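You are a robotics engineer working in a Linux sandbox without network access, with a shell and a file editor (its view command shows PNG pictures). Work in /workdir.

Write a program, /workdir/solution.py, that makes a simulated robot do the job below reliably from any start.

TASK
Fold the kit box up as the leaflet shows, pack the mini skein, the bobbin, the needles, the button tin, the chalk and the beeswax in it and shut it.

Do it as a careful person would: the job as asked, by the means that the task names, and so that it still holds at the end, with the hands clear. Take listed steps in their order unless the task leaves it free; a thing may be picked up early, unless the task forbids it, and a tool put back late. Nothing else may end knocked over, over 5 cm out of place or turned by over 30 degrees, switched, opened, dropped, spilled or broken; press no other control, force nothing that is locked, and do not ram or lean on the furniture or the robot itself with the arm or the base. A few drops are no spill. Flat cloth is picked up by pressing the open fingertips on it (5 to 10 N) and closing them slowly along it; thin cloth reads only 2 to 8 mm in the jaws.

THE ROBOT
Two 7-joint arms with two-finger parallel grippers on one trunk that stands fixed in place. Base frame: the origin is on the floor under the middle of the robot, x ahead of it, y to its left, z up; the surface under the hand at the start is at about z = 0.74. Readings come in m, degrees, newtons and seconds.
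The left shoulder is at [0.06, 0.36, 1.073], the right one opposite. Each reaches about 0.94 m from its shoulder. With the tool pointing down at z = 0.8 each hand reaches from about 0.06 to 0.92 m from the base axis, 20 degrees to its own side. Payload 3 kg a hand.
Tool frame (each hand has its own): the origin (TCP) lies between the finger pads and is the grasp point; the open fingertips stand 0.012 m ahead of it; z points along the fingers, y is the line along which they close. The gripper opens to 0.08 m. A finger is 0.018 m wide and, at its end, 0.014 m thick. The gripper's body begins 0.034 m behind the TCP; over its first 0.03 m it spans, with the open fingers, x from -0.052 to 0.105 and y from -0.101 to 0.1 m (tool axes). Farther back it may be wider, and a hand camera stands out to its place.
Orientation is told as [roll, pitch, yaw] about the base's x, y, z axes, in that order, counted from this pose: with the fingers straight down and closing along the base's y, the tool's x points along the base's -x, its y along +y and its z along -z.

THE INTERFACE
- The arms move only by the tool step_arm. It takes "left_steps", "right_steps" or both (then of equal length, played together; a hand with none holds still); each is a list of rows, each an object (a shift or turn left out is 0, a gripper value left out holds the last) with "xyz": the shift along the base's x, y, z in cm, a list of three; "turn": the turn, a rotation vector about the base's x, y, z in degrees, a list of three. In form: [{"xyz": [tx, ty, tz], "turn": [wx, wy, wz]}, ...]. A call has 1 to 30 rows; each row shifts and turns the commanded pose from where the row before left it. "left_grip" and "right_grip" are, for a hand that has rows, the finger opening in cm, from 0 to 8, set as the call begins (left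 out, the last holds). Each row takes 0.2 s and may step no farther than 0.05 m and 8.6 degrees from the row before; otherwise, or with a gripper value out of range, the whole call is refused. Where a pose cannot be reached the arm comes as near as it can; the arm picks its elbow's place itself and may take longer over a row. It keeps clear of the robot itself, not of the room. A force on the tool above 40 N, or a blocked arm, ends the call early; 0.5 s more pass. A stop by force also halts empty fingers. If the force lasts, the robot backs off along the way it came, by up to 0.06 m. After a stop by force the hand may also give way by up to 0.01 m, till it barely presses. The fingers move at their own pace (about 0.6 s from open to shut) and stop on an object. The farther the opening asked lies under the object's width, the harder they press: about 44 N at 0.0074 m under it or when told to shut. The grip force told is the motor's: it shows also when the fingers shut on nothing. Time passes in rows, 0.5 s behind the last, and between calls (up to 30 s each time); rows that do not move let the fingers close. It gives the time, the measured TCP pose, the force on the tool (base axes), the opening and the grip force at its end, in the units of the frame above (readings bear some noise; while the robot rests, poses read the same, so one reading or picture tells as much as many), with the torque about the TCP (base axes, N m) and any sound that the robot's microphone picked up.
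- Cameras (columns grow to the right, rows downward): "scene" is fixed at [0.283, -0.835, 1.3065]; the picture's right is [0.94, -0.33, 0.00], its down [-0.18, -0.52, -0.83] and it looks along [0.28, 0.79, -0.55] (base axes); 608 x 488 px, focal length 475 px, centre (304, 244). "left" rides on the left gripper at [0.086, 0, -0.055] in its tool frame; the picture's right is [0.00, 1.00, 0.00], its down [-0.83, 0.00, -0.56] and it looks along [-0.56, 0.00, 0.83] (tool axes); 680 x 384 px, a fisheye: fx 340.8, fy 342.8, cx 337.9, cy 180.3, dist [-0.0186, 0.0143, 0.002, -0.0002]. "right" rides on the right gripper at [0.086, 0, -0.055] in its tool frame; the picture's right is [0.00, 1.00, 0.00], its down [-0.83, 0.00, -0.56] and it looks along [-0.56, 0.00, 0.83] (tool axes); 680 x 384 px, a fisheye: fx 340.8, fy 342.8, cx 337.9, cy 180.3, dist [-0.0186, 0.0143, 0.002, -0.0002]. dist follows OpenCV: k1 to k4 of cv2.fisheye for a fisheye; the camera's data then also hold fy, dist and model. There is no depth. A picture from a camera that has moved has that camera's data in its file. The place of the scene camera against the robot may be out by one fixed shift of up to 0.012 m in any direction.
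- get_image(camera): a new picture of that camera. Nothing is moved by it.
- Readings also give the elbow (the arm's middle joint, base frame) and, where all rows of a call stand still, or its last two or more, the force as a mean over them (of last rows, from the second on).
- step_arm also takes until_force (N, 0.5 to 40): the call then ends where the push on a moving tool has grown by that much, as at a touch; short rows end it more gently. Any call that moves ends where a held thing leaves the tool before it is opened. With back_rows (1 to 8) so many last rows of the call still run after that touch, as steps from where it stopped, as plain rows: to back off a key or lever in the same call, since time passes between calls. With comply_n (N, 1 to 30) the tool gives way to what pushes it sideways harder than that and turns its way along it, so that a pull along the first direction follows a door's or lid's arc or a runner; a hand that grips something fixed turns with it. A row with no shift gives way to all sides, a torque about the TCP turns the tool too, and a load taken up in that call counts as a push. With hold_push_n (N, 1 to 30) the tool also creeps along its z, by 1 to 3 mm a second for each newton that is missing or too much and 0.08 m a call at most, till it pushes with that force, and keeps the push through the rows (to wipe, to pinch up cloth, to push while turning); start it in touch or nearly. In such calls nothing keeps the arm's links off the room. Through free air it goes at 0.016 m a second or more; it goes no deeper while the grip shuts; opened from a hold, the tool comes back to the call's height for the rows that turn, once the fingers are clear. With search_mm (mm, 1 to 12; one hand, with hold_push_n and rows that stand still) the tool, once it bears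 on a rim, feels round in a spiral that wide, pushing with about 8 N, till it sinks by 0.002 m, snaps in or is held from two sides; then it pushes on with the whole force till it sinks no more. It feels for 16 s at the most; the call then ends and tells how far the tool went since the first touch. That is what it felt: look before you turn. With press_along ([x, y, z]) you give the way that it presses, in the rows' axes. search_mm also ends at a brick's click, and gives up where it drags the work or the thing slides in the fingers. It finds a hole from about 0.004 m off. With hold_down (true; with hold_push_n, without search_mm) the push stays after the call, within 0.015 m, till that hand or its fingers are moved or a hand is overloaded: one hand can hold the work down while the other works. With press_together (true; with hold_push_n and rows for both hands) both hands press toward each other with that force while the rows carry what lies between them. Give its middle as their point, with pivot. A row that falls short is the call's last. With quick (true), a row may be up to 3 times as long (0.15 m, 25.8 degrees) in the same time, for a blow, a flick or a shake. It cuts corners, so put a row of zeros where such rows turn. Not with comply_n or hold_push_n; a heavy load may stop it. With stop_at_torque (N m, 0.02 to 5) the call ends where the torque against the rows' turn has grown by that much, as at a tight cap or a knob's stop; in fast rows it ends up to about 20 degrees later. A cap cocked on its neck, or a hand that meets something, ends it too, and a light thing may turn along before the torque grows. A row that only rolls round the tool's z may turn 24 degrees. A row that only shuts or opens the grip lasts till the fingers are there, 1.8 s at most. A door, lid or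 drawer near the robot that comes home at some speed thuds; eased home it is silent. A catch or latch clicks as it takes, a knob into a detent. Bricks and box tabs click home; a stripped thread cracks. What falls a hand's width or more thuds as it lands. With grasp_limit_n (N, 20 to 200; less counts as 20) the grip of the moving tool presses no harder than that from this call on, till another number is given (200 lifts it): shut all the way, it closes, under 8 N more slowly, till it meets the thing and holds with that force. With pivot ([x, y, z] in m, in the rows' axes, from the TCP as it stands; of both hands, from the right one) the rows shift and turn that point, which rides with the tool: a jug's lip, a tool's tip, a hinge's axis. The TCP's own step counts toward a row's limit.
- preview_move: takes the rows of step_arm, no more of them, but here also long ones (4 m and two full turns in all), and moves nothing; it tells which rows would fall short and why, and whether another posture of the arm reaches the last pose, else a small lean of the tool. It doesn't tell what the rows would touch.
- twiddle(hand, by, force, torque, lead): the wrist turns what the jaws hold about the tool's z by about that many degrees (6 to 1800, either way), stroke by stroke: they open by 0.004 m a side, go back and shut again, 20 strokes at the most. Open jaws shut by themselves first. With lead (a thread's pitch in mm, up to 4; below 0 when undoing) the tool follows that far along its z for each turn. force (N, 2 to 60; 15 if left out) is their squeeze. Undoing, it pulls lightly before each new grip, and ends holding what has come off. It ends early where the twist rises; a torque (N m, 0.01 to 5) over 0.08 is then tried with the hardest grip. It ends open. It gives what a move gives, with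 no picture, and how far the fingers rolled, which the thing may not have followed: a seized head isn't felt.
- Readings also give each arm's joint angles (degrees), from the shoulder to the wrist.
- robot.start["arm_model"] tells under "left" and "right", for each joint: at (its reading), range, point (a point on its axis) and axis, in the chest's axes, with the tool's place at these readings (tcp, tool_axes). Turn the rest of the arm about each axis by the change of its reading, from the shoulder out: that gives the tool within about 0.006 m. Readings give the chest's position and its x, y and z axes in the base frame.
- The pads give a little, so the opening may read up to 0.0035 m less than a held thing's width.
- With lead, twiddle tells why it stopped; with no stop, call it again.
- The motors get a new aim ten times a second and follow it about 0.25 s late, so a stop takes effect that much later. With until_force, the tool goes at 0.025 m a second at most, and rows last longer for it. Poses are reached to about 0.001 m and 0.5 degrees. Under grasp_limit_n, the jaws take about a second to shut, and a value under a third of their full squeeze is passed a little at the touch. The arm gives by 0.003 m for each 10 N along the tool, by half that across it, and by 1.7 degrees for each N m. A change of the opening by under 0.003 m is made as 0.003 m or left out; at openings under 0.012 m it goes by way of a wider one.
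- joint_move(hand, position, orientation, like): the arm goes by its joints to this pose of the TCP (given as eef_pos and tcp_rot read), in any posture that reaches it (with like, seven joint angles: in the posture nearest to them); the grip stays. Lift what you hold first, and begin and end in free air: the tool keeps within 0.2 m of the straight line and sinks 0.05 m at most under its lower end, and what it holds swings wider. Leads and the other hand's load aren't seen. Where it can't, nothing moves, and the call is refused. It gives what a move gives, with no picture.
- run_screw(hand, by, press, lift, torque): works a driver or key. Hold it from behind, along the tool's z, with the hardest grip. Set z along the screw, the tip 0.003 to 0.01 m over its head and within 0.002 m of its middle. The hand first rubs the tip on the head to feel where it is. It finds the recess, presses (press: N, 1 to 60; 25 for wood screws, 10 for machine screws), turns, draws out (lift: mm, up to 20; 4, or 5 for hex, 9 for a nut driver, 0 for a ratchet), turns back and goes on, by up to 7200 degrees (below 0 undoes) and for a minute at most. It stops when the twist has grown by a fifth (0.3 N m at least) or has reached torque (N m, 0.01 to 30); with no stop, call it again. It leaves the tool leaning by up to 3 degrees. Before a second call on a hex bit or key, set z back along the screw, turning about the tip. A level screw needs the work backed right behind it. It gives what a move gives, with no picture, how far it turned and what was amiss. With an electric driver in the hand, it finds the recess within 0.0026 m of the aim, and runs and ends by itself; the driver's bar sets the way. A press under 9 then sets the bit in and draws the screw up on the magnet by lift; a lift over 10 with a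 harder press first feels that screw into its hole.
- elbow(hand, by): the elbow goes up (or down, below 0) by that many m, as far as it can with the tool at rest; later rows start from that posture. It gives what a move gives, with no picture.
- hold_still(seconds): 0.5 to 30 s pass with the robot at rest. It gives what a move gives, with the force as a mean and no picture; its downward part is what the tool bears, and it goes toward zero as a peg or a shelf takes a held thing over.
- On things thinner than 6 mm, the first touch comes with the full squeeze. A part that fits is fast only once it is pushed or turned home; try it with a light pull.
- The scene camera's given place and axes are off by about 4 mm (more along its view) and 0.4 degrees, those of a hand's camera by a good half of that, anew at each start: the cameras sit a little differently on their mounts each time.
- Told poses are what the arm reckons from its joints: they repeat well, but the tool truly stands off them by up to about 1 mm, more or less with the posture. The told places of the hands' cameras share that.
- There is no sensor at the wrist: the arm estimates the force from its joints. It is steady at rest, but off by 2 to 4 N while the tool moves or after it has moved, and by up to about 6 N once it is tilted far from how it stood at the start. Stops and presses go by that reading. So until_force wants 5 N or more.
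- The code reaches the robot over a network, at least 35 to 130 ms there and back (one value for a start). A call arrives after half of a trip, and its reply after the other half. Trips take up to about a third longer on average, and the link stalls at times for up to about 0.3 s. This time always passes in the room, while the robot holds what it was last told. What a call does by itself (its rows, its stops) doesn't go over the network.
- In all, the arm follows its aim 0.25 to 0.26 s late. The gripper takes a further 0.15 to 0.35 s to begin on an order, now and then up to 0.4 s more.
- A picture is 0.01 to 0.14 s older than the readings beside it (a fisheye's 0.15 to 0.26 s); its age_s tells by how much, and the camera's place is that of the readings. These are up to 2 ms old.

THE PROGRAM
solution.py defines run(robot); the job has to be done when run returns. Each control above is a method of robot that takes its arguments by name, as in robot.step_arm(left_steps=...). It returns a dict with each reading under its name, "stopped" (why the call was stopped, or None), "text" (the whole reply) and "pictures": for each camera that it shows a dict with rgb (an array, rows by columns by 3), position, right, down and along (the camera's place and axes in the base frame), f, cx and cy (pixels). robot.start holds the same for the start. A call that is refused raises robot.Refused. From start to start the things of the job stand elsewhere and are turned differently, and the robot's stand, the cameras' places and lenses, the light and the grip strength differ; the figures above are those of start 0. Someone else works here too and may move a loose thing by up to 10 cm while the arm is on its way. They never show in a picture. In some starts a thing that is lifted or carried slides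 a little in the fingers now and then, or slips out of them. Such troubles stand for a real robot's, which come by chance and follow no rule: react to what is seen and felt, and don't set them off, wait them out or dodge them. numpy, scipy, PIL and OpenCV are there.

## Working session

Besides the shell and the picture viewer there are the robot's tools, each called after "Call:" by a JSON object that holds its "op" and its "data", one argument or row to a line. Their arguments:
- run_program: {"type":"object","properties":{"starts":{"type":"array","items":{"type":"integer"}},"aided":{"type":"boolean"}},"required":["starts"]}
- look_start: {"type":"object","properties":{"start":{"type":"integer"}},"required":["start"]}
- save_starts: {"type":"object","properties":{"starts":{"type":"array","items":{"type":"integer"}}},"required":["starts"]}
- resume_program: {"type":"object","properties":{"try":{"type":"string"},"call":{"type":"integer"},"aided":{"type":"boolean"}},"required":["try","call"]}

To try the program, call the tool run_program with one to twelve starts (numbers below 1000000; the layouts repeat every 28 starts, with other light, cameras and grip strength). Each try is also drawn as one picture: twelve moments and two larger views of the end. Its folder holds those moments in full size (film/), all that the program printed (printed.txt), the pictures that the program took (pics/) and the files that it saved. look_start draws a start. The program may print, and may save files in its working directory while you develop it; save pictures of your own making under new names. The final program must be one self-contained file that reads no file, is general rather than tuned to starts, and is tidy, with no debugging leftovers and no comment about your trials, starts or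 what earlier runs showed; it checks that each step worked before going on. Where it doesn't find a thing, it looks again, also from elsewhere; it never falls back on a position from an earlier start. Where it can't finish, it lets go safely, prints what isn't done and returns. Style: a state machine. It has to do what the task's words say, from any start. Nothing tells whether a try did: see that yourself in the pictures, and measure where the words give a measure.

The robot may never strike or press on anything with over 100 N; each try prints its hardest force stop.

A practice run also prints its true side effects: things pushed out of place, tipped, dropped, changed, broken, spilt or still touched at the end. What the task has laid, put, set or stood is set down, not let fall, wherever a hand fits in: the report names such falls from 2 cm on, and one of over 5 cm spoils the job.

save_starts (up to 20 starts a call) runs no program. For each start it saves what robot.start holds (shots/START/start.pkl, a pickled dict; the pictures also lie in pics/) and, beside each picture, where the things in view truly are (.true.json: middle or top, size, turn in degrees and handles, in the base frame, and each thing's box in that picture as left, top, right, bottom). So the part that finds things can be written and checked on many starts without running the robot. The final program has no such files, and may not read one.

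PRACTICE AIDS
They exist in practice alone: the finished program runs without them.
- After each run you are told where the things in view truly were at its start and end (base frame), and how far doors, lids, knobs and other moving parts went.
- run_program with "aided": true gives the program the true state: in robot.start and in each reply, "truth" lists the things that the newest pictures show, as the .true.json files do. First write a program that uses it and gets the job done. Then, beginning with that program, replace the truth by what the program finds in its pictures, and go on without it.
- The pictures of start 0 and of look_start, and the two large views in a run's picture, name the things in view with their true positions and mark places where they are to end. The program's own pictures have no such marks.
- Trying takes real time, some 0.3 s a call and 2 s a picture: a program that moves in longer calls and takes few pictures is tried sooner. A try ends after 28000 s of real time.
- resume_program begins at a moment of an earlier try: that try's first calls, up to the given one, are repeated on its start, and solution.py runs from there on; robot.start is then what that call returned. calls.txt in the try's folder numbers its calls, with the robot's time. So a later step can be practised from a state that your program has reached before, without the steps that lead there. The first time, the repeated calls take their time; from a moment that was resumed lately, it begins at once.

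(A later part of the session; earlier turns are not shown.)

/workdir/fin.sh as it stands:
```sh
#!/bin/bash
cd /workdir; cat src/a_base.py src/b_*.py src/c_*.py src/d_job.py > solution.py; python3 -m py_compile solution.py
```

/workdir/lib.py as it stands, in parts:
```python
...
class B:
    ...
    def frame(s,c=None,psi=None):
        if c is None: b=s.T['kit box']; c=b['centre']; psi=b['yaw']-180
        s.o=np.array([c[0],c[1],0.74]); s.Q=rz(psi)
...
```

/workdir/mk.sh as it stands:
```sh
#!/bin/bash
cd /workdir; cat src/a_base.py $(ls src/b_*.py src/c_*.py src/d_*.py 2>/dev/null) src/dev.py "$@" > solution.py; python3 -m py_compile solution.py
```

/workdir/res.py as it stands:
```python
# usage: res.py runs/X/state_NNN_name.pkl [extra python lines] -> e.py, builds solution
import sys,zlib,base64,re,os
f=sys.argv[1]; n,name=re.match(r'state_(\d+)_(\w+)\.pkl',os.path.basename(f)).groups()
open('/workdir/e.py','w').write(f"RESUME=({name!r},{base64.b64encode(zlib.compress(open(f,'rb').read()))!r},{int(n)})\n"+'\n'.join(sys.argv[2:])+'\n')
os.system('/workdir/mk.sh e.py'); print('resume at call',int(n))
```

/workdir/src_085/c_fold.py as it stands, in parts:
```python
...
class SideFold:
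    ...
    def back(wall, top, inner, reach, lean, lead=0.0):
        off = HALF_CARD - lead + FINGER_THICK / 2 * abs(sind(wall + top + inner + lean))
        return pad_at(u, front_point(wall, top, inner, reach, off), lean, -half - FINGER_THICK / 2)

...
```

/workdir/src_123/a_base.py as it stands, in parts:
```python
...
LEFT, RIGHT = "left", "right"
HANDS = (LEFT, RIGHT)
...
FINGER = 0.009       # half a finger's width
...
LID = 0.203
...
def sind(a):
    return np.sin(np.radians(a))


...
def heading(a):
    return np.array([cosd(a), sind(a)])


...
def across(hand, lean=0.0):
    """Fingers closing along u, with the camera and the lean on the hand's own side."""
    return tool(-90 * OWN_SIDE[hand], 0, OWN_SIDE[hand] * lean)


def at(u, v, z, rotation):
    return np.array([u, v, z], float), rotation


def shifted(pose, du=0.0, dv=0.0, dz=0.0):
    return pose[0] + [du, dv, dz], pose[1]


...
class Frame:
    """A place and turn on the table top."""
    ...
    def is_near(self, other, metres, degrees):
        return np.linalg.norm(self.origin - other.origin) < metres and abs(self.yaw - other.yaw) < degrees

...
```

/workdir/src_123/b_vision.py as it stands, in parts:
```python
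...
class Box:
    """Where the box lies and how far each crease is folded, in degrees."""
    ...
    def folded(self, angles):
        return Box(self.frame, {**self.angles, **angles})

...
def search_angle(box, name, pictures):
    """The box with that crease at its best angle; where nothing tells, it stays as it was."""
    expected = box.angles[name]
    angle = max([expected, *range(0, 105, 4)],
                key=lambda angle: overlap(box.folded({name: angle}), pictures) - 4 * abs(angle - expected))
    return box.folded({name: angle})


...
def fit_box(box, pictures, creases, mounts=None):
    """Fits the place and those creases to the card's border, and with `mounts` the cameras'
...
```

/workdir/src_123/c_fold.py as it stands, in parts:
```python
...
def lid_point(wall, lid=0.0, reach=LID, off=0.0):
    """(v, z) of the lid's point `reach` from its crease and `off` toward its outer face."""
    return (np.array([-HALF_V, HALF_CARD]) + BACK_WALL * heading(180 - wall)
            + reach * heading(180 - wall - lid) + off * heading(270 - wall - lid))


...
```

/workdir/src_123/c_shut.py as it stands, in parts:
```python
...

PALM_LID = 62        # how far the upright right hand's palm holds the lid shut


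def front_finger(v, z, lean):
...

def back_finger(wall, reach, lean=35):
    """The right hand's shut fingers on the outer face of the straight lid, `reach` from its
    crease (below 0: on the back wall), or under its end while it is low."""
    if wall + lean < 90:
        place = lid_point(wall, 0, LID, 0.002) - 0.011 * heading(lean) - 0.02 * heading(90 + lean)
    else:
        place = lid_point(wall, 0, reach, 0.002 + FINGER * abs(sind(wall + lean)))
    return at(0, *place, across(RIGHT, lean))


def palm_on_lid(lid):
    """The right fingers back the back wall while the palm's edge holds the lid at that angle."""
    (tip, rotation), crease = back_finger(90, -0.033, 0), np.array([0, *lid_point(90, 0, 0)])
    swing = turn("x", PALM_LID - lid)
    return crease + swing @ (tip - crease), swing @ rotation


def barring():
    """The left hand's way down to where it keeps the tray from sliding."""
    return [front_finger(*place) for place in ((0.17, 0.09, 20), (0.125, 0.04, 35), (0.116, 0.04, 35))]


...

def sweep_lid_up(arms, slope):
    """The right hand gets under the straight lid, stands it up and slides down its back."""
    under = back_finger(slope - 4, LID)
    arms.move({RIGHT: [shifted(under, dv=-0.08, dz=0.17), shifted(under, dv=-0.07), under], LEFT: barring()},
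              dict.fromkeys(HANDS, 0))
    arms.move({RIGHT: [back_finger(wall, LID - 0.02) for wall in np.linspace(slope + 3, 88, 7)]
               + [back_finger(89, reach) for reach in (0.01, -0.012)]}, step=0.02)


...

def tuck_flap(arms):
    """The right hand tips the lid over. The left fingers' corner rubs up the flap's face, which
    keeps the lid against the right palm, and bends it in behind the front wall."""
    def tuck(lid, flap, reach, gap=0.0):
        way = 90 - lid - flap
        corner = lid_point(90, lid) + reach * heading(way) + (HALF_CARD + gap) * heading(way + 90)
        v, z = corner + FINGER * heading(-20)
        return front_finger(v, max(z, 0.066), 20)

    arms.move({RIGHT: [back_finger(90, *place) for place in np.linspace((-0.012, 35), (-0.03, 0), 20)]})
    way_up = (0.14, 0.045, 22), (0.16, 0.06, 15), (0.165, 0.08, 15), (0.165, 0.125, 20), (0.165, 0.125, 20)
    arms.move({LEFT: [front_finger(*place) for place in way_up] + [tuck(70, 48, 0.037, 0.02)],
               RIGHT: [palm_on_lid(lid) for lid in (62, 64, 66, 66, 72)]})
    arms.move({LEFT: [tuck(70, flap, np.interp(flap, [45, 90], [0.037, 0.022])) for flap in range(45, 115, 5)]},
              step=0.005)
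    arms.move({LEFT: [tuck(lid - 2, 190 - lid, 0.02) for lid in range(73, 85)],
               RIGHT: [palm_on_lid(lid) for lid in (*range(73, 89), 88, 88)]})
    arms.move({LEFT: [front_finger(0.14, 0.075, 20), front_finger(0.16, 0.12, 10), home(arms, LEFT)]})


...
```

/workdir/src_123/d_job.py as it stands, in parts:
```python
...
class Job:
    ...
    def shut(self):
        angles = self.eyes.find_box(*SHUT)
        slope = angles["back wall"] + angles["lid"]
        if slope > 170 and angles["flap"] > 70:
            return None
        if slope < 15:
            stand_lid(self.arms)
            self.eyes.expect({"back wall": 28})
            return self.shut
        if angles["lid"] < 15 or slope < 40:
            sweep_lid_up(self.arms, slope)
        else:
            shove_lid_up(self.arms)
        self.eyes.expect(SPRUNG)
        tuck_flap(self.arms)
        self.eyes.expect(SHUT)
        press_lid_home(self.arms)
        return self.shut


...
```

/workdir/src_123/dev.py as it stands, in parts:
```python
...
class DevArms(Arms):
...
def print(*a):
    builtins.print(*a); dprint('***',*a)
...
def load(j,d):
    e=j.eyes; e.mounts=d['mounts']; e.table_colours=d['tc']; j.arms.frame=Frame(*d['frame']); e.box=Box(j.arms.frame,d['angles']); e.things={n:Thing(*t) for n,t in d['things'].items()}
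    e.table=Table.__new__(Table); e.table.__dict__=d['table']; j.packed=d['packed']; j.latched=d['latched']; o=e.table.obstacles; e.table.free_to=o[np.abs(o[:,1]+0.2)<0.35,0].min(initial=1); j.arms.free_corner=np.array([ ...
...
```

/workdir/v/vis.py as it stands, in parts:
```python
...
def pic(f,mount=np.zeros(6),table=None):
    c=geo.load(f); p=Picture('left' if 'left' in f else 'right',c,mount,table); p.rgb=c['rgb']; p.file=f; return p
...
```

View /workdir/v/m.png

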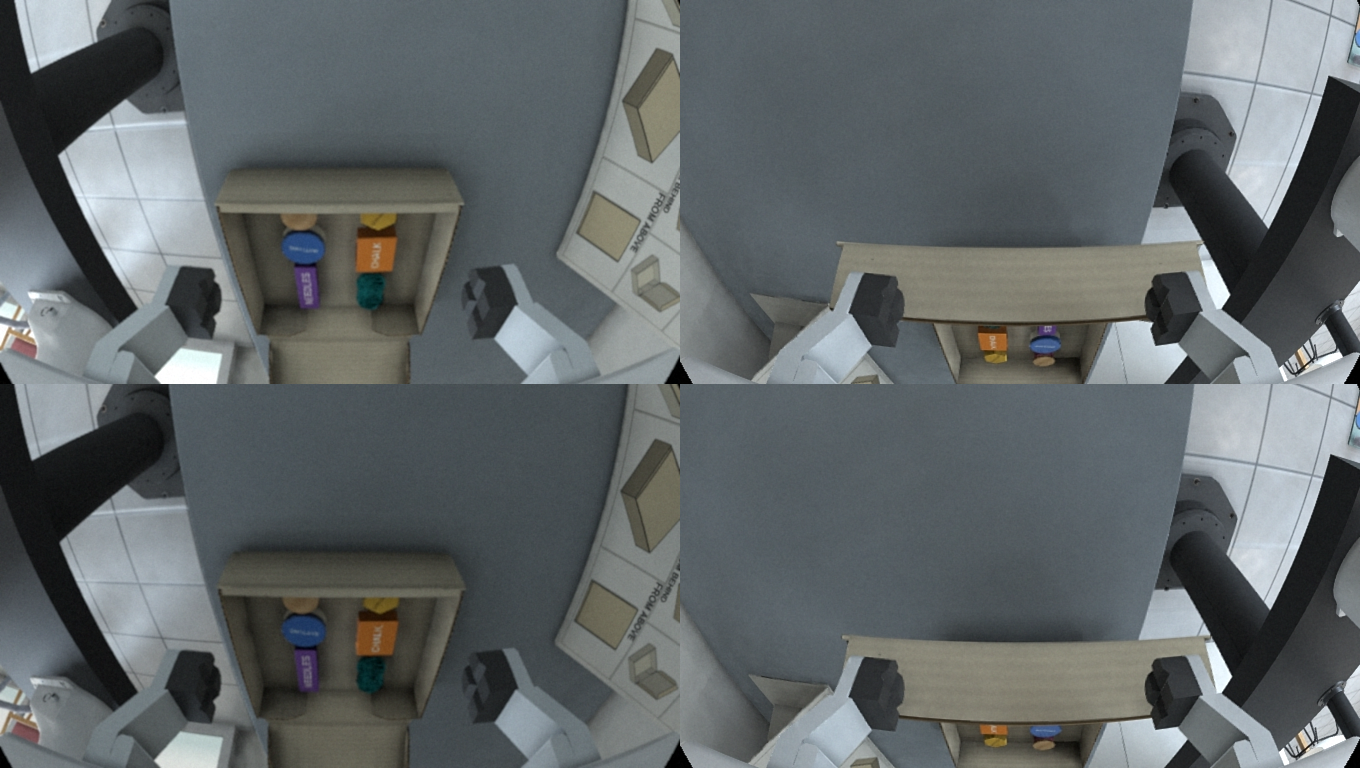

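```bash
cd /workdir && cat > /tmp/f.py <<'EOF'
import sys; sys.path.insert(0,'/workdir/v')
from vis import *
d=pickle.load(open('runs/123_start212/state_419_shut.pkl','rb'))
box=Box(Frame(0.569,-0.115,0),d['angles']).folded({"back wall": 50, "lid": 40, "flap": 45})
def refit(box,pictures,doubtful):
        for _ in range(4):
            guess = box
            for name in doubtful:
                guess = search_angle(guess, name, pictures)
            creases = [name for name, angle in guess.angles.items() if angle or name in doubtful]
            fitted, support = fit_box(guess, pictures, creases)
            if fitted.frame.is_near(box.frame, 0.003, 1):
                break
            box = Box(fitted.frame, box.angles)
        return fitted, support
for a,b in ((472,473),(482,483),(491,492),(500,501),(510,511),(519,520),(528,529),(538,539)):
    ps=[pic(f'runs/123_start212/pics/{n}_{h}.png',d['mounts'][h],d['tc'][h]) for n,h in ((a,LEFT),(b,RIGHT))]
    g,q=refit(box,ps,('back wall','lid','flap'))
    print(a,round(g.frame.x,3),round(g.frame.y,3),round(g.frame.yaw,1),round(q,2),{n:round(g.angles[n]) for n in ('back wall','lid','flap')})
    box=g
EOF
python3 /tmp/f.py; grep -n "def search_angle" -B2 -A25 src/b_vision.py;  grep -n "def fit_box" -A45 src/b_vision.py
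```

```text
472 0.57 -0.114 0.2 0.99 {'back wall': -5, 'lid': 50, 'flap': 35}
482 0.571 -0.107 -0.5 1.0 {'back wall': 12, 'lid': 32, 'flap': 36}
491 0.572 -0.1 -0.9 1.0 {'back wall': 12, 'lid': 32, 'flap': 36}
500 0.573 -0.093 -1.5 1.0 {'back wall': 13, 'lid': 30, 'flap': 35}
510 0.575 -0.087 -2.3 1.0 {'back wall': 12, 'lid': 32, 'flap': 35}
519 0.577 -0.08 -3.0 1.0 {'back wall': 10, 'lid': 34, 'flap': 36}
528 0.578 -0.072 -3.9 1.0 {'back wall': 12, 'lid': 32, 'flap': 37}
538 0.581 -0.064 -4.7 0.99 {'back wall': 11, 'lid': 32, 'flap': 37}
179-
180-
181:def search_angle(box, name, pictures):
182-    """The box with that crease at its best angle; where nothing tells, it stays as it was."""
183-    expected = box.angles[name]
184-    angle = max([expected, *range(0, 105, 4)],
185-                key=lambda angle: overlap(box.folded({name: angle}), pictures) - 4 * abs(angle - expected))
186-    return box.folded({name: angle})
187-
188-
189-def trace_outline(box, picture, reach):
190-    """Looks for the card's border within `reach` pixels of the silhouette's. Gives the rim
191-    points where it is found, the rays to it, and how many rim points were tried."""
192-    points, ways = box.rims()
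193-    pixels = picture.project(points)
194-    along = picture.project(points + 0.001 * ways) - pixels
195-    normals = along[:, ::-1] * [1, -1] / (np.linalg.norm(along, axis=1, keepdims=True) + 1e-9)
196-    mask = silhouette(pixels, picture.card.shape).astype(np.float32)
197-
198-    def lines(offsets, chosen=slice(None)):
199-        return pixels[chosen, None] + normals[chosen, None] * np.array(offsets)[:, None]
200-
201-    normals *= np.where(np.diff(picture.sample(mask, lines([-3, 3]))) < 0, 1, -1)
202-    on_border = (picture.sample(mask, lines([-6, -3, -1, 1.7, 4, 7])) > 0.5) == [1, 1, 1, 0, 0, 0]
203-    chosen = np.flatnonzero(on_border.all(axis=1) & picture.shows(lines([-reach - 4, reach + 4])).all(axis=1))
204-    if not len(chosen):
205-        return chosen, np.zeros((0, 3)), 0
206-    offsets = np.arange(-reach - 4, reach + 4.1, 0.5)
215:def fit_box(box, pictures, creases, mounts=None):
216-    """Fits the place and those creases to the card's border, and with `mounts` the cameras'
217-    too. Gives the box and the share of its silhouettes' border that the pictures bear out."""
218-    expected = np.array([box.angles[name] for name in creases])
219-    values = np.r_[box.frame.x, box.frame.y, box.frame.yaw, expected, np.zeros(12 if mounts else 0)]
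220-    spreads = np.r_[0.1, 0.1, 20, np.full(len(creases), 8), np.tile(np.repeat([0.0015, 0.003], 3), 2 if mounts else 0)]
221-    prior = values.copy()
222-
223-    def unpack(values):
224-        if mounts:
225-            mounts.update(zip(HANDS, values[-12:].reshape(2, 6)))
226-            for picture in pictures:
227-                picture.correct(mounts[picture.hand])
228-        return Box(Frame(*values[:3]), {**box.angles, **dict(zip(creases, values[3:]))})
229-
230-    def misses(values):
231-        points, ways = unpack(values).rims()
232-        parts = []
233-        for picture, (chosen, rays, _) in zip(pictures, traces):
234-            sight = points[chosen] - picture.position
235-            normals = np.cross(rays @ picture.axes, ways[chosen])
236-            angles = (sight * normals).sum(axis=1) / np.linalg.norm(sight, axis=1) / np.linalg.norm(normals, axis=1)
237-            parts.append(angles * picture.focal[0])
238-        return np.concatenate(parts)
239-
240-    def errors(values):
241-        pixels = misses(values)
242-        return np.r_[0.3 * pixels / (1 + (pixels / (reach / 3)) ** 2) ** 0.25, (values - prior) / spreads]
243-
244-    for reach in (20, 10, 5, 5):
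245-        traces = [trace_outline(unpack(values), picture, reach) for picture in pictures]
246-        values = least_squares(errors, values, x_scale=spreads, max_nfev=8).x
247-    return unpack(values), np.sum(np.abs(misses(values)) < 2.5) / max(60, sum(trace[2] for trace in traces))
```

```bash
cd /workdir && python3 - <<'EOF'
p='src/c_shut.py'; s=open(p).read()
old=s[s.index('def back_finger'):s.index('def palm_on_lid')]
new='''def back_finger(slope, reach, lean=35, bend=0.0):
    """The right hand's shut fingers on the outer face of the lid, `reach` from its crease
    (below 0: on the back wall), or under its end while it is low."""
    if slope + lean < 90:
        place = lid_point(slope - bend, bend, LID, 0.002) - 0.011 * heading(lean) - 0.02 * heading(90 + lean)
    else:
        place = lid_point(slope - bend, bend, reach, 0.002 + FINGER * abs(sind(slope + lean)))
    return at(0, *place, across(RIGHT, lean))


def behind_wall(gap=0.0, dz=0.0):
    """The right fingers low behind the upright back wall, where they cannot catch on its top edge."""
    return shifted(back_finger(89, *WALL_PUSH), dv=-gap, dz=dz)


'''
s=s.replace(old,new)
s=s.replace('''holds the lid shut
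''','''holds the lid shut
WALL_PUSH = -0.027, 25   # the right fingers' reach and lean as they push the back wall upright
''',1)
old=s[s.index('def sweep_lid_up'):s.index('def tuck_flap')]
new='''def sweep_lid_up(arms, slope, bend):
    """The right hand gets under a low lid, stands it up and goes down behind it while the lid
    leans on the palm's edge."""
    under, gap = back_finger(slope - 4, LID, bend=bend), 0.032 + 0.0005 * bend
    arms.move({RIGHT: [shifted(under, dv=-0.08, dz=0.26 - under[0][2]), shifted(under, dv=-0.07), under],
               LEFT: barring()}, dict.fromkeys(HANDS, 0))
    rise = np.linspace((slope + 3, bend), (88, 1.5 * bend), 7)
    arms.move({RIGHT: [back_finger(slope, LID - 0.02, bend=bend) for slope, bend in rise]
               + [behind_wall(gap, 0.05), behind_wall(gap)]}, step=0.02)


def shove_lid_up(arms):
    """The right hand comes in low behind a lid that stands steeply."""
    arms.move({RIGHT: [behind_wall(0.27, 0.16), behind_wall(0.22)], LEFT: barring()}, dict.fromkeys(HANDS, 0))
    arms.move({RIGHT: [behind_wall(0.06)]}, step=0.015)


'''
s=s.replace(old,new)
s=s.replace('''    """The right hand tips the lid over. The left fingers' corner rubs up the flap's face, which
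    keeps the lid against the right palm, and bends it in behind the front wall."""''','''    """The right hand rights the back wall and tips the lid over. The left fingers' corner rubs up
    the flap's face, which keeps the lid against the right palm, and bends it in behind the front wall."""''')
s=s.replace('''    arms.move({RIGHT: [back_finger(90, *place) for place in np.linspace((-0.012, 35), (-0.03, 0), 20)]})
''','''    arms.move({RIGHT: [behind_wall()]}, step=0.003)
    arms.move({RIGHT: [back_finger(90, *place) for place in np.linspace(WALL_PUSH, (-0.03, 0), 16)]})
''')
open(p,'w').write(s)
p='src/d_job.py'; s=open(p).read()
s=s.replace('''        if angles["lid"] < 15 or slope < 40:
            sweep_lid_up(self.arms, slope)
''','''        if slope < 58:
            sweep_lid_up(self.arms, slope, max(angles["lid"], 0))
''')
open(p,'w').write(s)
EOF
cat > /tmp/x2.py <<'EOF'
_m=DevArms.move
def move(s,paths,*a,**k):
    n=max(len(p) for p in paths.values())
    name=sys._getframe(1).f_code.co_name
    if n<9 or name=='stand_lid' or LEFT in paths: return _m(s,paths,*a,tag=name[:8],**k)
    for i in range(0,n,4):
        _m(s,{h:p[min(i,len(p)-1):i+4] for h,p in paths.items()},*a,tag=name[:8],**k)
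DevArms.move=move
MAXSET=3
EOF
python3 v/fake.py 0 5 16 | uniq | tail -20; python3 res.py runs/123_start212/state_407_shut.pkl "$(cat /tmp/x2.py)"
```

```text
--- 0
  nudge needles [0.655 0.513] -> [0.655 0.473] 88 0
The box is folded, packed and shut.
=== layout 0 t=702
  pack.nudge_thing                 gap 658 fore/fore el 0.42 leaf 217 wall 26 L: q7 42 e0 s-1
--- 5
  nudge beeswax [0.628 0.452] -> [0.608 0.417] 81 0
The box is folded, packed and shut.
=== layout 5 t=693
--- 16
  nudge chalk [0.663 0.513] -> [0.663 0.473] 88 0
The box is folded, packed and shut.
=== layout 16 t=704
  pack.nudge_thing                 gap 659 fore/fore el 0.42 leaf 9000 wall 26 L: q7 42 e0 s-1
resume at call 407
```

Call:
{"op": "resume_program", "data": {
  "try": "123_start212",
  "call": 407,
  "aided": true
}}

```text
start 212: the program ran to its end; ended at 811 s after 30 calls; force stops 0; side effects: none; picture: runs/126_start212/film.png
truly, at the start (base frame, m): kit box middle [0.701, -0.059, 0.741], turned -176.0 degrees; mini skein middle [0.614, 0.342, 0.75], turned -15.0 degrees; kit box inside top [0.701, -0.061, 0.743], turned -176.0 degrees; bobbin middle [0.695, 0.419, 0.75], turned -69.0 degrees; needles middle [0.535, 0.427, 0.748], turned -66.0 degrees; button tin middle [0.511, 0.162, 0.749], turned 176.0 degrees; chalk middle [0.663, 0.513, 0.748], turned 145.0 degrees; beeswax middle [0.519, 0.253, 0.748], turned 81.0 degrees; kit box right side middle [0.573, -0.069, 0.741], turned to 0.0 degrees (shut 90.0, open 0.0); kit box front wall middle [0.691, 0.074, 0.741], turned to -0.0 degrees (shut 90.0, open 0.0); kit box right front ear middle [0.563, 0.063, 0.741], turned to -0.0 degrees (shut 90.0, open 0.0); kit box wall top middle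 [0.689, 0.103, 0.741], turned to -0.0 degrees (shut 90.0, open 0.0); kit box inner wall middle [0.687, 0.133, 0.741], turned to 0.0 degrees (shut 90.0, open 0.0); kit box left side middle [0.829, -0.05, 0.741], turned to 0.0 degrees (shut 90.0, open 0.0); kit box back wall middle [0.711, -0.192, 0.741], turned to -0.0 degrees (shut 90.0, open 0.0); kit box right back ear middle [0.584, -0.201, 0.741], turned to 0.0 degrees (shut 90.0, open 0.0)
truly, at the end (base frame, m): kit box wall top middle [0.567, -0.008, 0.795], turned to 84.9 degrees (shut 90.0, open 0.0); kit box front wall middle [0.567, -0.004, 0.768], turned to 89.5 degrees (shut 90.0, open 0.0); kit box inner wall middle [0.567, -0.011, 0.769], turned to 94.3 degrees (shut 90.0, open 0.0); kit box lid flap middle [0.567, -0.016, 0.768], turned to 86.3 degrees (shut 90.0, open 0.0); kit box lid middle [0.567, -0.118, 0.792], turned to 93.5 degrees (shut 90.0, open 0.0); kit box right lid wing middle [0.473, -0.115, 0.771], turned to 96.4 degrees (shut 90.0, open 0.0); kit box left side middle [0.669, -0.111, 0.768], turned to 89.8 degrees (shut 90.0, open 0.0); kit box right side middle [0.466, -0.111, 0.768], turned to 89.8 degrees (shut 90.0, open 0.0); kit box back wall middle [0.568, -0.219, 0.768], turned to 87.7 degrees (shut 90.0, open 0.0); kit box leaflet middle [0.944, 0.077, 0.873], turned -86.0 degrees; drilled block middle [0.595, -0.835, 0.752], turned -90.0 degrees
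truly, parts that move: kit box right side turns from 90 (shut) to 0 (open) degrees: 0 at the start, 0 to 89.8 on the way, 89.8 at the end; kit box front wall turns from 90 (shut) to 0 (open) degrees: -0 at the start, -0 to 90.5 on the way, 89.5 at the end; kit box right front ear turns from 90 (shut) to 0 (open) degrees: -0 at the start, -0 to -0 on the way, -0 at the end; kit box wall top turns from 90 (shut) to 0 (open) degrees: -0 at the start, -0 to 84.9 on the way, 84.9 at the end; kit box inner wall turns from 90 (shut) to 0 (open) degrees: 0 at the start, 0 to 94.3 on the way, 94.3 at the end; kit box left side turns from 90 (shut) to 0 (open) degrees: 0 at the start, 0 to 89.8 on the way, 89.8 at the end; kit box back wall turns from 90 (shut) to 0 (open) degrees: -0 at the start, -0 to 90.5 on the way, 87.7 at the end; kit box right back ear turns from 90 (shut) to 0 (open) degrees: 0 at the start, 0 to 91.1 on the way, 89.5 at the end
The box is folded, packed and shut.
END  | -1,1 y0 FL=86 LID=94 LW=97 RW=96 WT=85 FW=90 IW=94 LFE=90 LS=90 BW=88 LBE=90 RBE=90 RS=90
```

```bash
cd /workdir; cat $(ls -d runs/*/ | tail -1)log.txt | cut -c1-200 | grep -v travel
```

```text
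=== shut #407
759s #410 go_home L -0,200,200 F1,-0,-0 s-0 R -0,-340,200 F1,0,-1 s-0 | -32,-4 y0 
   == track 0.5s #412 (0.569,-0.115,0.1) q=0.99 err 1.2,-1.2,0.1 RS=90 LS=90/90 RFE=90 LFE=90/90 RBE=90 LBE=90 FW=86/90 WT=87/85 IW=92/94 BW=31 LID=4/5 RW=96/96 LW=99/97 FL=14/48
762s #415 go_home L -0,200,200 F2,0,-2 s0 R -0,-340,200 F-0,0,1 s0 | -1,1 y-0 
   == track 0.2s #417 (0.568,-0.115,0.1) q=1.00 err 0.4,-0.9,0.1 RS=91 LS=90/90 RFE=90 LFE=90/90 RBE=90 LBE=90 FW=86/90 WT=87/85 IW=92/94 BW=30/30 LID=5/5 RW=99/96 LW=97/97 FL=46/48
766s #418 sweep_li R -0,-325,107 F-0,1,1 s-0 L 0,116,40 F3,1,-1 s20 | -0,-0 y-0 FL=49 LID=6
768s #419 sweep_li R 0,-228,203 F1,1,-1 s-1 | -0,-0 y-0 FL=48 LID=9
771s #420 sweep_li R 1,-153,77 F-0,2,2 s-4 | -0,-0 y-0 LID=32 BW=61 LBE=90 RBE=91
772s #421 sweep_li R 0,-152,27 F-0,1,-0 s-6 | -0,-0 y-0 LID=39 BW=63
775s #422 tuck_fla R 0,-118,27 F0,-6,1 s-7 | -0,2 y-0 LID=27 BW=84
777s #423 tuck_fla R 1,-118,27 F0,-1,2 s-5 | -0,1 y-0 LID=30 BW=87
778s #424 tuck_fla R 1,-118,26 F-0,0,-0 s-2 | -0,-0 y-0 LID=35 BW=90
780s #425 tuck_fla R 1,-118,26 F1,-2,-1 s2 | -0,-0 y-0 LID=45
781s #426 tuck_fla R 1,-118,25 F-0,-1,-0 s6 | -0,-0 y-0 FL=49 LID=56
783s #427 tuck_fla L -0,135,122 F2,-0,-2 s4 R 1,-123,24 F-1,1,3 s12 | -1,4 y-0 FL=48 LID=68
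787s #428 tuck_fla L -0,95,99 F2,5,-2 s5 | -1,4 y-0 FL=109
791s #429 tuck_fla L 0,103,65 F2,3,-2 s5 R 1,-130,33 F-1,-3,9 s20 | -0,3 y-0 FL=108 LID=79
793s #430 tuck_fla L -0,201,199 F1,-0,-2 s-1 | -1,4 y-0 LID=86 BW=89 RS=90
794s #431 press_li R 0,-133,32 F0,-2,2 s23 | -1,4 y-0 LID=93 BW=88
805s #432 press_lid_ L -0,200,200 F1,-0,-2 s-1 R 0,-133,32 F-0,-1,2 s23 | -1,4 y-0 
807s #433 press_li R -0,-148,47 F-1,1,-1 s22 | -1,4 y-0 LID=94 RBE=90
809s #434 press_li R 0,-340,201 F0,1,1 s5 | -1,4 y-0 FL=86
=== shut #434
811s #435 go_home L -0,200,200 F1,0,-1 s-1 R -0,-340,201 F-1,1,-1 s4 | -1,4 y-0 
   == track 0.5s #437 (0.568,-0.112,-0.1) q=1.00 err 0.9,-0.6,-0.1 RS=90/90 LS=90/90 RFE=90 LFE=90/90 RBE=90/90 LBE=90/90 FW=86/90 WT=87/85 IW=92/94 BW=86/88 LID=90/94 RW=99/96 LW=97/97 FL=88/86
*** The box is folded, packed and shut.
*** END  | -1,1 y0 FL=86 LID=94 LW=97 RW=96 WT=85 FW=90 IW=94 LFE=90 LS=90 BW=88 LBE=90 RBE=90 RS=90
```

```bash
cd /workdir && python3 - <<'EOF'
p='src/c_shut.py'; s=open(p).read()
old=s[s.index('    rise = np.linspace'):s.index('def shove_lid_up')]
new='''    rise = np.linspace((slope + 3, LID - 0.02, 35, bend), (89, LID - 0.02, 40, 1.5 * bend), 7)
    past_the_end = 89, LID - 0.09, 40, 1.5 * bend
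    arms.move({RIGHT: [back_finger(*place) for place in (*rise, past_the_end)]
               + [behind_wall(gap, 0.05), behind_wall(gap)]}, step=0.02)


'''
s=s.replace(old,new)
open(p,'w').write(s)
EOF
cat > /tmp/x2.py <<'EOF'
_m=DevArms.move
def move(s,paths,*a,**k):
    n=max(len(p) for p in paths.values())
    name=sys._getframe(1).f_code.co_name
    if n<9 or name=='stand_lid' or LEFT in paths: return _m(s,paths,*a,tag=name[:8],**k)
    cuts=[0,4,7,8,9,10] if name=='sweep_lid_up' else [0,8,16]
    for i,j in zip(cuts,cuts[1:]):
        _m(s,{h:p[i:j] for h,p in paths.items()},*a,tag=name[:8],**k)
DevArms.move=move
MAXSET=3
EOF
python3 res.py runs/123_start212/state_407_shut.pkl "$(cat /tmp/x2.py)"
```

```text
resume at call 407
```

Call:
{"op": "resume_program", "data": {
  "try": "123_start212",
  "call": 407,
  "aided": true
}}

```text
start 212: the program ran to its end; ended at 831 s after 43 calls; force stops 0; side effects: none; picture: runs/127_start212/film.png
truly, at the start (base frame, m): kit box middle [0.701, -0.059, 0.741], turned -176.0 degrees; mini skein middle [0.614, 0.342, 0.75], turned -15.0 degrees; kit box inside top [0.701, -0.061, 0.743], turned -176.0 degrees; bobbin middle [0.695, 0.419, 0.75], turned -69.0 degrees; needles middle [0.535, 0.427, 0.748], turned -66.0 degrees; button tin middle [0.511, 0.162, 0.749], turned 176.0 degrees; chalk middle [0.663, 0.513, 0.748], turned 145.0 degrees; beeswax middle [0.519, 0.253, 0.748], turned 81.0 degrees; kit box right side middle [0.573, -0.069, 0.741], turned to 0.0 degrees (shut 90.0, open 0.0); kit box front wall middle [0.691, 0.074, 0.741], turned to -0.0 degrees (shut 90.0, open 0.0); kit box right front ear middle [0.563, 0.063, 0.741], turned to -0.0 degrees (shut 90.0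, open 0.0); kit box wall top middle [0.689, 0.103, 0.741], turned to -0.0 degrees (shut 90.0, open 0.0); kit box inner wall middle [0.687, 0.133, 0.741], turned to 0.0 degrees (shut 90.0, open 0.0); kit box left side middle [0.829, -0.05, 0.741], turned to 0.0 degrees (shut 90.0, open 0.0); kit box back wall middle [0.711, -0.192, 0.741], turned to -0.0 degrees (shut 90.0, open 0.0); kit box right back ear middle [0.584, -0.201, 0.741], turned to 0.0 degrees (shut 90.0, open 0.0)
truly, at the end (base frame, m): kit box wall top middle [0.566, 0.011, 0.795], turned to 84.7 degrees (shut 90.0, open 0.0); kit box front wall middle [0.566, 0.015, 0.768], turned to 89.5 degrees (shut 90.0, open 0.0); kit box inner wall middle [0.566, 0.008, 0.769], turned to 94.5 degrees (shut 90.0, open 0.0); kit box lid flap middle [0.566, 0.003, 0.77], turned to 86.9 degrees (shut 90.0, open 0.0); kit box lid middle [0.567, -0.099, 0.793], turned to 92.9 degrees (shut 90.0, open 0.0); kit box right lid wing middle [0.472, -0.096, 0.772], turned to 96.4 degrees (shut 90.0, open 0.0); kit box left side middle [0.668, -0.092, 0.768], turned to 89.8 degrees (shut 90.0, open 0.0); kit box right side middle [0.465, -0.092, 0.768], turned to 89.8 degrees (shut 90.0, open 0.0); kit box back wall middle [0.567, -0.2, 0.768], turned to 87.7 degrees (shut 90.0, open 0.0); kit box leaflet middle [0.944, 0.077, 0.873], turned -86.0 degrees; drilled block middle [0.595, -0.835, 0.752], turned -90.0 degrees
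truly, parts that move: kit box right side turns from 90 (shut) to 0 (open) degrees: 0 at the start, 0 to 89.8 on the way, 89.8 at the end; kit box front wall turns from 90 (shut) to 0 (open) degrees: -0 at the start, -0 to 89.9 on the way, 89.5 at the end; kit box right front ear turns from 90 (shut) to 0 (open) degrees: -0 at the start, -0 to -0 on the way, -0 at the end; kit box wall top turns from 90 (shut) to 0 (open) degrees: -0 at the start, -0 to 84.9 on the way, 84.7 at the end; kit box inner wall turns from 90 (shut) to 0 (open) degrees: 0 at the start, 0 to 94.5 on the way, 94.5 at the end; kit box left side turns from 90 (shut) to 0 (open) degrees: 0 at the start, 0 to 89.8 on the way, 89.8 at the end; kit box back wall turns from 90 (shut) to 0 (open) degrees: -0 at the start, -0 to 90.5 on the way, 87.7 at the end; kit box right back ear turns from 90 (shut) to 0 (open) degrees: 0 at the start, 0 to 91.1 on the way, 89.5 at the end
Setback while trying to shut the lid: stopped in row 3 (right hand): the arm was blocked (forearm on something outside); the commanded pose is now the measured one
The box is folded, packed and shut.
END  | -0,1 y-0 FL=87 LID=93 LW=97 RW=96 WT=85 FW=90 IW=94 LFE=90 LS=90 BW=88 LBE=90 RBE=90 RS=90
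```

```bash
cd /workdir; cat $(ls -d runs/*/ | tail -1)log.txt | cut -c1-200 | grep -v -E "travel|go_home"
```

```text
=== shut #407
   == track 0.6s #412 (0.569,-0.115,0.1) q=0.99 err 1.1,-1.2,0.1 RS=90 LS=90/90 RFE=90 LFE=90/90 RBE=90 LBE=90 FW=86/90 WT=87/85 IW=92/94 BW=31 LID=4/5 RW=96/96 LW=99/97 FL=14/48
   == track 0.2s #417 (0.569,-0.115,0.1) q=1.00 err 0.6,-1.1,0.1 RS=91 LS=90/90 RFE=90 LFE=90/90 RBE=90 LBE=90 FW=85/90 WT=87/85 IW=92/94 BW=30/30 LID=6/5 RW=99/96 LW=97/97 FL=46/48
766s #418 sweep_li R -0,-325,106 F1,-0,1 s-0 L 0,115,40 F3,2,-0 s20 | -1,-1 y-0 FL=49 LID=6
768s #419 sweep_li R 0,-225,205 F1,0,0 s-1 | -1,-1 y-0 FL=48 LID=9
770s #420 sweep_li R -0,-127,236 F1,0,-0 s-1 | -1,-1 y-0 LID=14
771s #421 sweep_li R 1,-126,166 F1,0,1 s-2 | -1,-1 y-0 BW=77
772s #422 sweep_li R 1,-152,77 F-1,1,-0 s-3 | -1,0 y-0 LID=13 BW=74 LBE=90 RBE=91
774s #423 sweep_li R 1,-153,59 F1,2,0 s-4 STOP stopped in row 3 (right hand): the arm was blocked (forearm on something outside [the right forearm leant on something, up to 19 N] | -1,0 y-0 LID=18 BW=
*** Setback while trying to shut the lid: stopped in row 3 (right hand): the arm was blocked (forearm on something outside); the commanded pose is now the measured one
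776s #424 back_off L -0,156,140 F3,0,-1 s12 R 1,-193,141 F1,-1,-1 s-1 | -1,20 y-0 LID=11 BW=61
=== shut #427
   == track 0.5s #430 (0.568,-0.096,0.2) q=1.00 err 0.2,-1.2,0.2 RS=91 LS=90/90 RFE=90 LFE=90/90 RBE=90/91 LBE=90/90 FW=86/90 WT=87/85 IW=92/94 BW=25/61 LID=5/4 RW=99/96 LW=97/97 FL=49/48
785s #431 sweep_li R -0,-335,85 F0,2,1 s-1 L -0,117,40 F3,0,-2 s19 | -0,0 y-0 LID=5
788s #432 sweep_li R 1,-235,199 F1,3,-1 s-1 | -0,0 y-0 LID=9
790s #433 sweep_li R -0,-128,237 F-1,-0,1 s-1 | -0,0 y-0 LID=14
791s #434 sweep_li R 0,-126,166 F1,-0,1 s-3 | -0,0 y-0 BW=77
793s #435 sweep_li R 0,-152,77 F-0,1,1 s-4 | -0,0 y-0 LID=13 BW=73
794s #436 sweep_li R -0,-152,27 F-0,1,-0 s-6 [the right forearm leant on something, up to 20 N] | -0,0 y1 LID=36 BW=65
797s #437 tuck_fla R 0,-118,27 F-0,-0,1 s-6 | -1,1 y-0 LID=26 BW=84
799s #438 tuck_fla R 1,-118,26 F0,-1,0 s-1 | -1,0 y-0 LID=34 BW=90
801s #439 tuck_fla R 1,-118,26 F-2,-2,2 s6 | -1,1 y-0 FL=49 LID=55
803s #440 tuck_fla L 1,136,122 F2,0,-1 s4 R 0,-123,24 F-2,0,1 s12 | -2,3 y-0 FL=48 LID=69
807s #441 tuck_fla L -0,96,99 F4,4,-1 s4 | -2,3 y-0 FL=108 LID=68 BW=89
811s #442 tuck_fla L -0,103,65 F3,3,-2 s5 R 1,-131,33 F-1,-2,10 s20 | -1,3 y-0 FL=107 LID=80 BW=90
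813s #443 tuck_fla L -1,200,200 F2,-1,-1 s-1 | -1,4 y-0 LID=89 BW=88 RS=90
815s #444 press_li R 0,-133,33 F-2,1,3 s23 | -1,4 y-0 LID=93 RBE=90
825s #445 press_lid_ L -0,200,200 F2,-0,-1 s-1 R 0,-133,33 F-2,2,2 s23 | -1,4 y-0 
827s #446 press_li R 0,-148,47 F-0,2,-0 s23 | -1,4 y-0 
829s #447 press_li R -1,-340,201 F-1,2,2 s4 | -1,4 y-0 FL=87
=== shut #447
   == track 0.5s #450 (0.567,-0.093,0.0) q=0.99 err 0.4,-0.6,0.0 RS=90/90 LS=90/90 RFE=90 LFE=90/90 RBE=90/90 LBE=90/90 FW=86/90 WT=87/85 IW=92/94 BW=86/88 LID=91/93 RW=99/96 LW=97/97 FL=88/87
*** The box is folded, packed and shut.
*** END  | -0,1 y-0 FL=87 LID=93 LW=97 RW=96 WT=85 FW=90 IW=94 LFE=90 LS=90 BW=88 LBE=90 RBE=90 RS=90
```

```bash
cd /workdir && grep -l "leant" runs/*/log.txt | head; cp src_123/c_shut.py src/c_shut.py && python3 - <<'EOF'
p='src/c_shut.py'; s=open(p).read()
old=s[s.index('def back_finger'):s.index('def palm_on_lid')]
new='''def back_finger(slope, reach, lean=35, bend=0.0):
    """The right hand's shut fingers on the outer face of the lid, `reach` from its crease
    (below 0: on the back wall), or under its end while it is low."""
    if slope + lean < 90:
        place = lid_point(slope - bend, bend, LID, 0.002) - 0.011 * heading(lean) - 0.02 * heading(90 + lean)
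    else:
        place = lid_point(slope - bend, bend, reach, 0.002 + FINGER * abs(sind(slope + lean)))
    return at(0, *place, across(RIGHT, lean))


'''
s=s.replace(old,new)
old=s[s.index('def sweep_lid_up'):s.index('def tuck_flap')]
new='''def sweep_lid_up(arms, slope, bend):
    """The right hand gets under a low lid, stands it up and slides down its back. The palm's edge
    takes the lid over before the fingers pass the crease, lest they catch on the back wall's top."""
    def off_wall(reach, lean):
        return shifted(back_finger(90, reach, lean), dv=-0.005 * (1 - lean / 35))

    under = back_finger(slope - 4, LID, bend=bend)
    arms.move({RIGHT: [shifted(under, dv=-0.08, dz=0.26 - under[0][2]), shifted(under, dv=-0.07), under],
               LEFT: barring()}, dict.fromkeys(HANDS, 0))
    rise = np.linspace((slope + 3, LID - 0.02, 35, bend), (88, LID - 0.02, 40, 1.5 * bend), 7)
    arms.move({RIGHT: [back_finger(*place) for place in (*rise, (89, LID - 0.09, 40), (89, 0.012))]}, step=0.02)
    arms.move({RIGHT: [off_wall(0.01, lean) for lean in np.linspace(35, 0, 16)]})
    arms.move({RIGHT: [off_wall(-0.03, 0)]}, step=0.003, until_force=16)


def shove_lid_up(arms):
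    """For a lid that has sprung back bent and steep: the right hand pushes the back wall upright."""
    behind = back_finger(89, -0.022, 33)
    arms.move({RIGHT: [shifted(behind, dv=-0.27, dz=0.16), shifted(behind, dv=-0.22)], LEFT: barring()},
              dict.fromkeys(HANDS, 0))
    arms.move({RIGHT: [shifted(behind, dv=-0.06)]}, step=0.015)
    arms.move({RIGHT: [behind]}, step=0.003)
    arms.move({RIGHT: [back_finger(90, *place) for place in np.linspace((-0.022, 33), (-0.03, 0), 20)]})


'''
s=s.replace(old,new)
s=s.replace('''    arms.move({RIGHT: [back_finger(90, *place) for place in np.linspace((-0.012, 35), (-0.03, 0), 20)]})
''','')
open(p,'w').write(s)
EOF
cat > /tmp/x2.py <<'EOF'
_m=DevArms.move
def move(s,paths,*a,**k):
    n=max(len(p) for p in paths.values())
    name=sys._getframe(1).f_code.co_name
    if n<9 or name=='stand_lid' or LEFT in paths: return _m(s,paths,*a,tag=name[:8],**k)
    cuts=[0,7,8,9] if n==9 else [0,4,8,12,16,20]
    for i,j in zip(cuts,cuts[1:]):
        if i<n: _m(s,{h:p[i:j] for h,p in paths.items()},*a,tag=name[:8],**k)
DevArms.move=move
MAXSET=3
EOF
python3 res.py runs/123_start212/state_407_shut.pkl "$(cat /tmp/x2.py)"
```

```text
runs/067_start17/log.txt
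runs/127_start212/log.txt
resume at call 407
```

Call:
{"op": "resume_program", "data": {
  "try": "123_start212",
  "call": 407,
  "aided": true
}}

```text
start 212: the program ran to its end; ended at 810 s after 30 calls; force stops 0; side effects: none; picture: runs/128_start212/film.png
truly, at the start (base frame, m): kit box middle [0.701, -0.059, 0.741], turned -176.0 degrees; mini skein middle [0.614, 0.342, 0.75], turned -15.0 degrees; kit box inside top [0.701, -0.061, 0.743], turned -176.0 degrees; bobbin middle [0.695, 0.419, 0.75], turned -69.0 degrees; needles middle [0.535, 0.427, 0.748], turned -66.0 degrees; button tin middle [0.511, 0.162, 0.749], turned 176.0 degrees; chalk middle [0.663, 0.513, 0.748], turned 145.0 degrees; beeswax middle [0.519, 0.253, 0.748], turned 81.0 degrees; kit box right side middle [0.573, -0.069, 0.741], turned to 0.0 degrees (shut 90.0, open 0.0); kit box front wall middle [0.691, 0.074, 0.741], turned to -0.0 degrees (shut 90.0, open 0.0); kit box right front ear middle [0.563, 0.063, 0.741], turned to -0.0 degrees (shut 90.0, open 0.0); kit box wall top middle [0.689, 0.103, 0.741], turned to -0.0 degrees (shut 90.0, open 0.0); kit box inner wall middle [0.687, 0.133, 0.741], turned to 0.0 degrees (shut 90.0, open 0.0); kit box left side middle [0.829, -0.05, 0.741], turned to 0.0 degrees (shut 90.0, open 0.0); kit box back wall middle [0.711, -0.192, 0.741], turned to -0.0 degrees (shut 90.0, open 0.0); kit box right back ear middle [0.584, -0.201, 0.741], turned to 0.0 degrees (shut 90.0, open 0.0)
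truly, at the end (base frame, m): kit box wall top middle [0.567, -0.006, 0.795], turned to 84.9 degrees (shut 90.0, open 0.0); kit box front wall middle [0.567, -0.002, 0.768], turned to 89.5 degrees (shut 90.0, open 0.0); kit box inner wall middle [0.567, -0.009, 0.769], turned to 94.3 degrees (shut 90.0, open 0.0); kit box lid flap middle [0.567, -0.014, 0.766], turned to 85.7 degrees (shut 90.0, open 0.0); kit box lid middle [0.567, -0.116, 0.791], turned to 94.1 degrees (shut 90.0, open 0.0); kit box right lid wing middle [0.472, -0.113, 0.77], turned to 96.4 degrees (shut 90.0, open 0.0); kit box left side middle [0.669, -0.109, 0.768], turned to 89.8 degrees (shut 90.0, open 0.0); kit box right side middle [0.465, -0.109, 0.768], turned to 89.8 degrees (shut 90.0, open 0.0); kit box back wall middle [0.567, -0.217, 0.768], turned to 87.8 degrees (shut 90.0, open 0.0); kit box leaflet middle [0.944, 0.077, 0.873], turned -86.0 degrees; drilled block middle [0.595, -0.835, 0.752], turned -90.0 degrees
truly, parts that move: kit box right side turns from 90 (shut) to 0 (open) degrees: 0 at the start, 0 to 89.8 on the way, 89.8 at the end; kit box front wall turns from 90 (shut) to 0 (open) degrees: -0 at the start, -0 to 89.5 on the way, 89.5 at the end; kit box right front ear turns from 90 (shut) to 0 (open) degrees: -0 at the start, -0 to -0 on the way, -0 at the end; kit box wall top turns from 90 (shut) to 0 (open) degrees: -0 at the start, -0 to 84.9 on the way, 84.9 at the end; kit box inner wall turns from 90 (shut) to 0 (open) degrees: 0 at the start, 0 to 94.3 on the way, 94.3 at the end; kit box left side turns from 90 (shut) to 0 (open) degrees: 0 at the start, 0 to 89.8 on the way, 89.8 at the end; kit box back wall turns from 90 (shut) to 0 (open) degrees: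 -0 at the start, -0 to 90.5 on the way, 87.8 at the end; kit box right back ear turns from 90 (shut) to 0 (open) degrees: 0 at the start, 0 to 91.1 on the way, 89.6 at the end
The box is folded, packed and shut.
END  | -1,1 y0 FL=86 LID=94 LW=97 RW=96 WT=85 FW=90 IW=94 LFE=90 LS=90 BW=88 LBE=90 RBE=90 RS=90
```

```bash
cd /workdir; cat $(ls -d runs/*/ | tail -1)log.txt | cut -c1-240 | grep -v -E "travel|go_home"
```

```text
=== shut #407
   == track 0.5s #412 (0.569,-0.115,0.1) q=0.99 err 1.2,-1.2,0.1 RS=90 LS=90/90 RFE=90 LFE=90/90 RBE=90 LBE=90 FW=86/90 WT=87/85 IW=92/94 BW=31 LID=4/5 RW=96/96 LW=99/97 FL=14/48
   == track 0.2s #417 (0.568,-0.115,0.1) q=1.00 err 0.4,-0.9,0.1 RS=91 LS=90/90 RFE=90 LFE=90/90 RBE=90 LBE=90 FW=86/90 WT=87/85 IW=92/94 BW=30/30 LID=5/5 RW=99/96 LW=97/97 FL=46/48
766s #418 sweep_li R -0,-326,107 F1,1,0 s-0 L 0,116,40 F3,1,-1 s19 | -0,-0 y-0 FL=49 LID=6
769s #419 sweep_li R 0,-132,236 F0,1,2 s-1 | -0,-0 y-0 FL=48 LID=14
770s #420 sweep_li R 1,-119,167 F1,1,1 s-2 | -0,-0 y-0 LID=15 BW=79
772s #421 sweep_li R 1,-117,65 F2,1,2 s-5 | -0,-0 y-0 LID=10 BW=86 LBE=90 RBE=91
773s #422 sweep_li R 0,-118,64 F1,2,-1 s-4 | -0,-0 y-0 LID=12 BW=87
775s #423 sweep_li R 0,-119,65 F1,1,0 s-2 | -0,-0 y-0 LID=13 BW=90
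776s #424 sweep_li R 0,-121,65 F-0,-2,1 s1 | -0,-0 y-0 LID=20
777s #425 sweep_li R 0,-123,65 F1,-2,2 s4 | -1,-0 y-0 LID=28
781s #426 sweep_li R 0,-123,24 F-0,1,2 s4 | -1,-0 y-0 LID=54
783s #427 tuck_fla L 0,135,122 F2,0,-2 s4 R 1,-123,24 F-1,1,3 s11 | -1,6 y-0 LID=68
787s #428 tuck_fla L -0,95,98 F2,5,-1 s5 | -1,6 y-0 FL=113 LID=67
791s #429 tuck_fla L 0,103,65 F2,3,-2 s5 R 1,-131,33 F-1,-2,10 s18 | -1,6 y-0 FL=112 LID=78
793s #430 tuck_fla L 0,200,199 F2,-1,-2 s-1 | -1,6 y-0 LID=86 BW=89 RS=90
794s #431 press_li R -0,-133,32 F-0,-2,2 s20 | -1,6 y-0 LID=93
805s #432 press_lid_ L 0,200,200 F1,-0,-2 s-1 R -0,-133,32 F-0,-2,2 s20 | -1,6 y-0 
807s #433 press_li R 1,-148,46 F-2,1,-1 s20 | -1,6 y-0 LID=94 BW=88 RBE=90
809s #434 press_li R 0,-340,200 F1,1,-1 s4 | -1,6 y-0 FL=86
=== shut #434
   == track 0.4s #437 (0.568,-0.110,-0.3) q=1.00 err 0.6,-0.8,-0.3 RS=90/90 LS=90/90 RFE=90 LFE=90/90 RBE=90/90 LBE=90/90 FW=86/90 WT=87/85 IW=92/94 BW=87/88 LID=90/94 RW=100/96 LW=97/97 FL=88/86
*** The box is folded, packed and shut.
*** END  | -1,1 y0 FL=86 LID=94 LW=97 RW=96 WT=85 FW=90 IW=94 LFE=90 LS=90 BW=88 LBE=90 RBE=90 RS=90
```

```bash
cd /workdir && python3 res.py runs/123_start212/state_419_shut.pkl "$(cat /tmp/x2.py)"; ls runs/116_start180/*shut*; diff runs/119*/solution.py runs/118*/solution.py | tail -30
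```

```text
resume at call 419
runs/116_start180/state_355_shut.pkl
runs/116_start180/state_364_shut.pkl
runs/116_start180/state_378_shut.pkl
runs/116_start180/state_394_shut.pkl
runs/116_start180/state_410_shut.pkl
runs/116_start180/state_426_shut.pkl
runs/116_start180/state_442_shut.pkl
runs/116_start180/state_458_shut.pkl
1387,1388c1387,1388
<     arms.move({LEFT: [tuck(lid - 2, 190 - lid, 0.02) for lid in range(73, 85)],
<                RIGHT: [palm_on_lid(lid) for lid in (*range(73, 89), 88, 88)]})
---
>     lids = [*range(73, 85), 84, 84]
>     arms.move({LEFT: [tuck(lid - 2, 190 - lid, 0.02) for lid in lids], RIGHT: [palm_on_lid(lid) for lid in lids]})
1393c1393
<     arms.move({RIGHT: [palm_on_lid(lid) for lid in range(89, 94)]})
---
>     arms.move({RIGHT: [palm_on_lid(lid) for lid in range(85, 94)]})
1865,1875d1864
< _t=tuck_flap
< _n=[0]
< def tuck_flap(a):
<     _n[0]+=1
<     if _n[0]==1:
<         a.move({RIGHT: [back_finger(90, *place) for place in np.linspace((-0.012, 35), (-0.03, 0), 20)]})
<         way_up = (0.14, 0.045, 22), (0.16, 0.06, 15), (0.165, 0.08, 15), (0.165, 0.125, 20), (0.165, 0.125, 20)
<         a.move({LEFT: [front_finger(*place) for place in way_up]+[home(a,LEFT)], RIGHT: [palm_on_lid(lid) for lid in (62, 64, 66, 66, 72)]})
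<         a.move({RIGHT: [palm_on_lid(lid) for lid in range(73,89)]})
<     else:
<         a.pic("scene"); _t(a)
1882a1872,1875
> _t=tuck_flap
> def tuck_flap(a): a.pic("scene"); _t(a)
> _p=press_lid_home
> def press_lid_home(a): _p(a); a.wait(5); raise Stop
```

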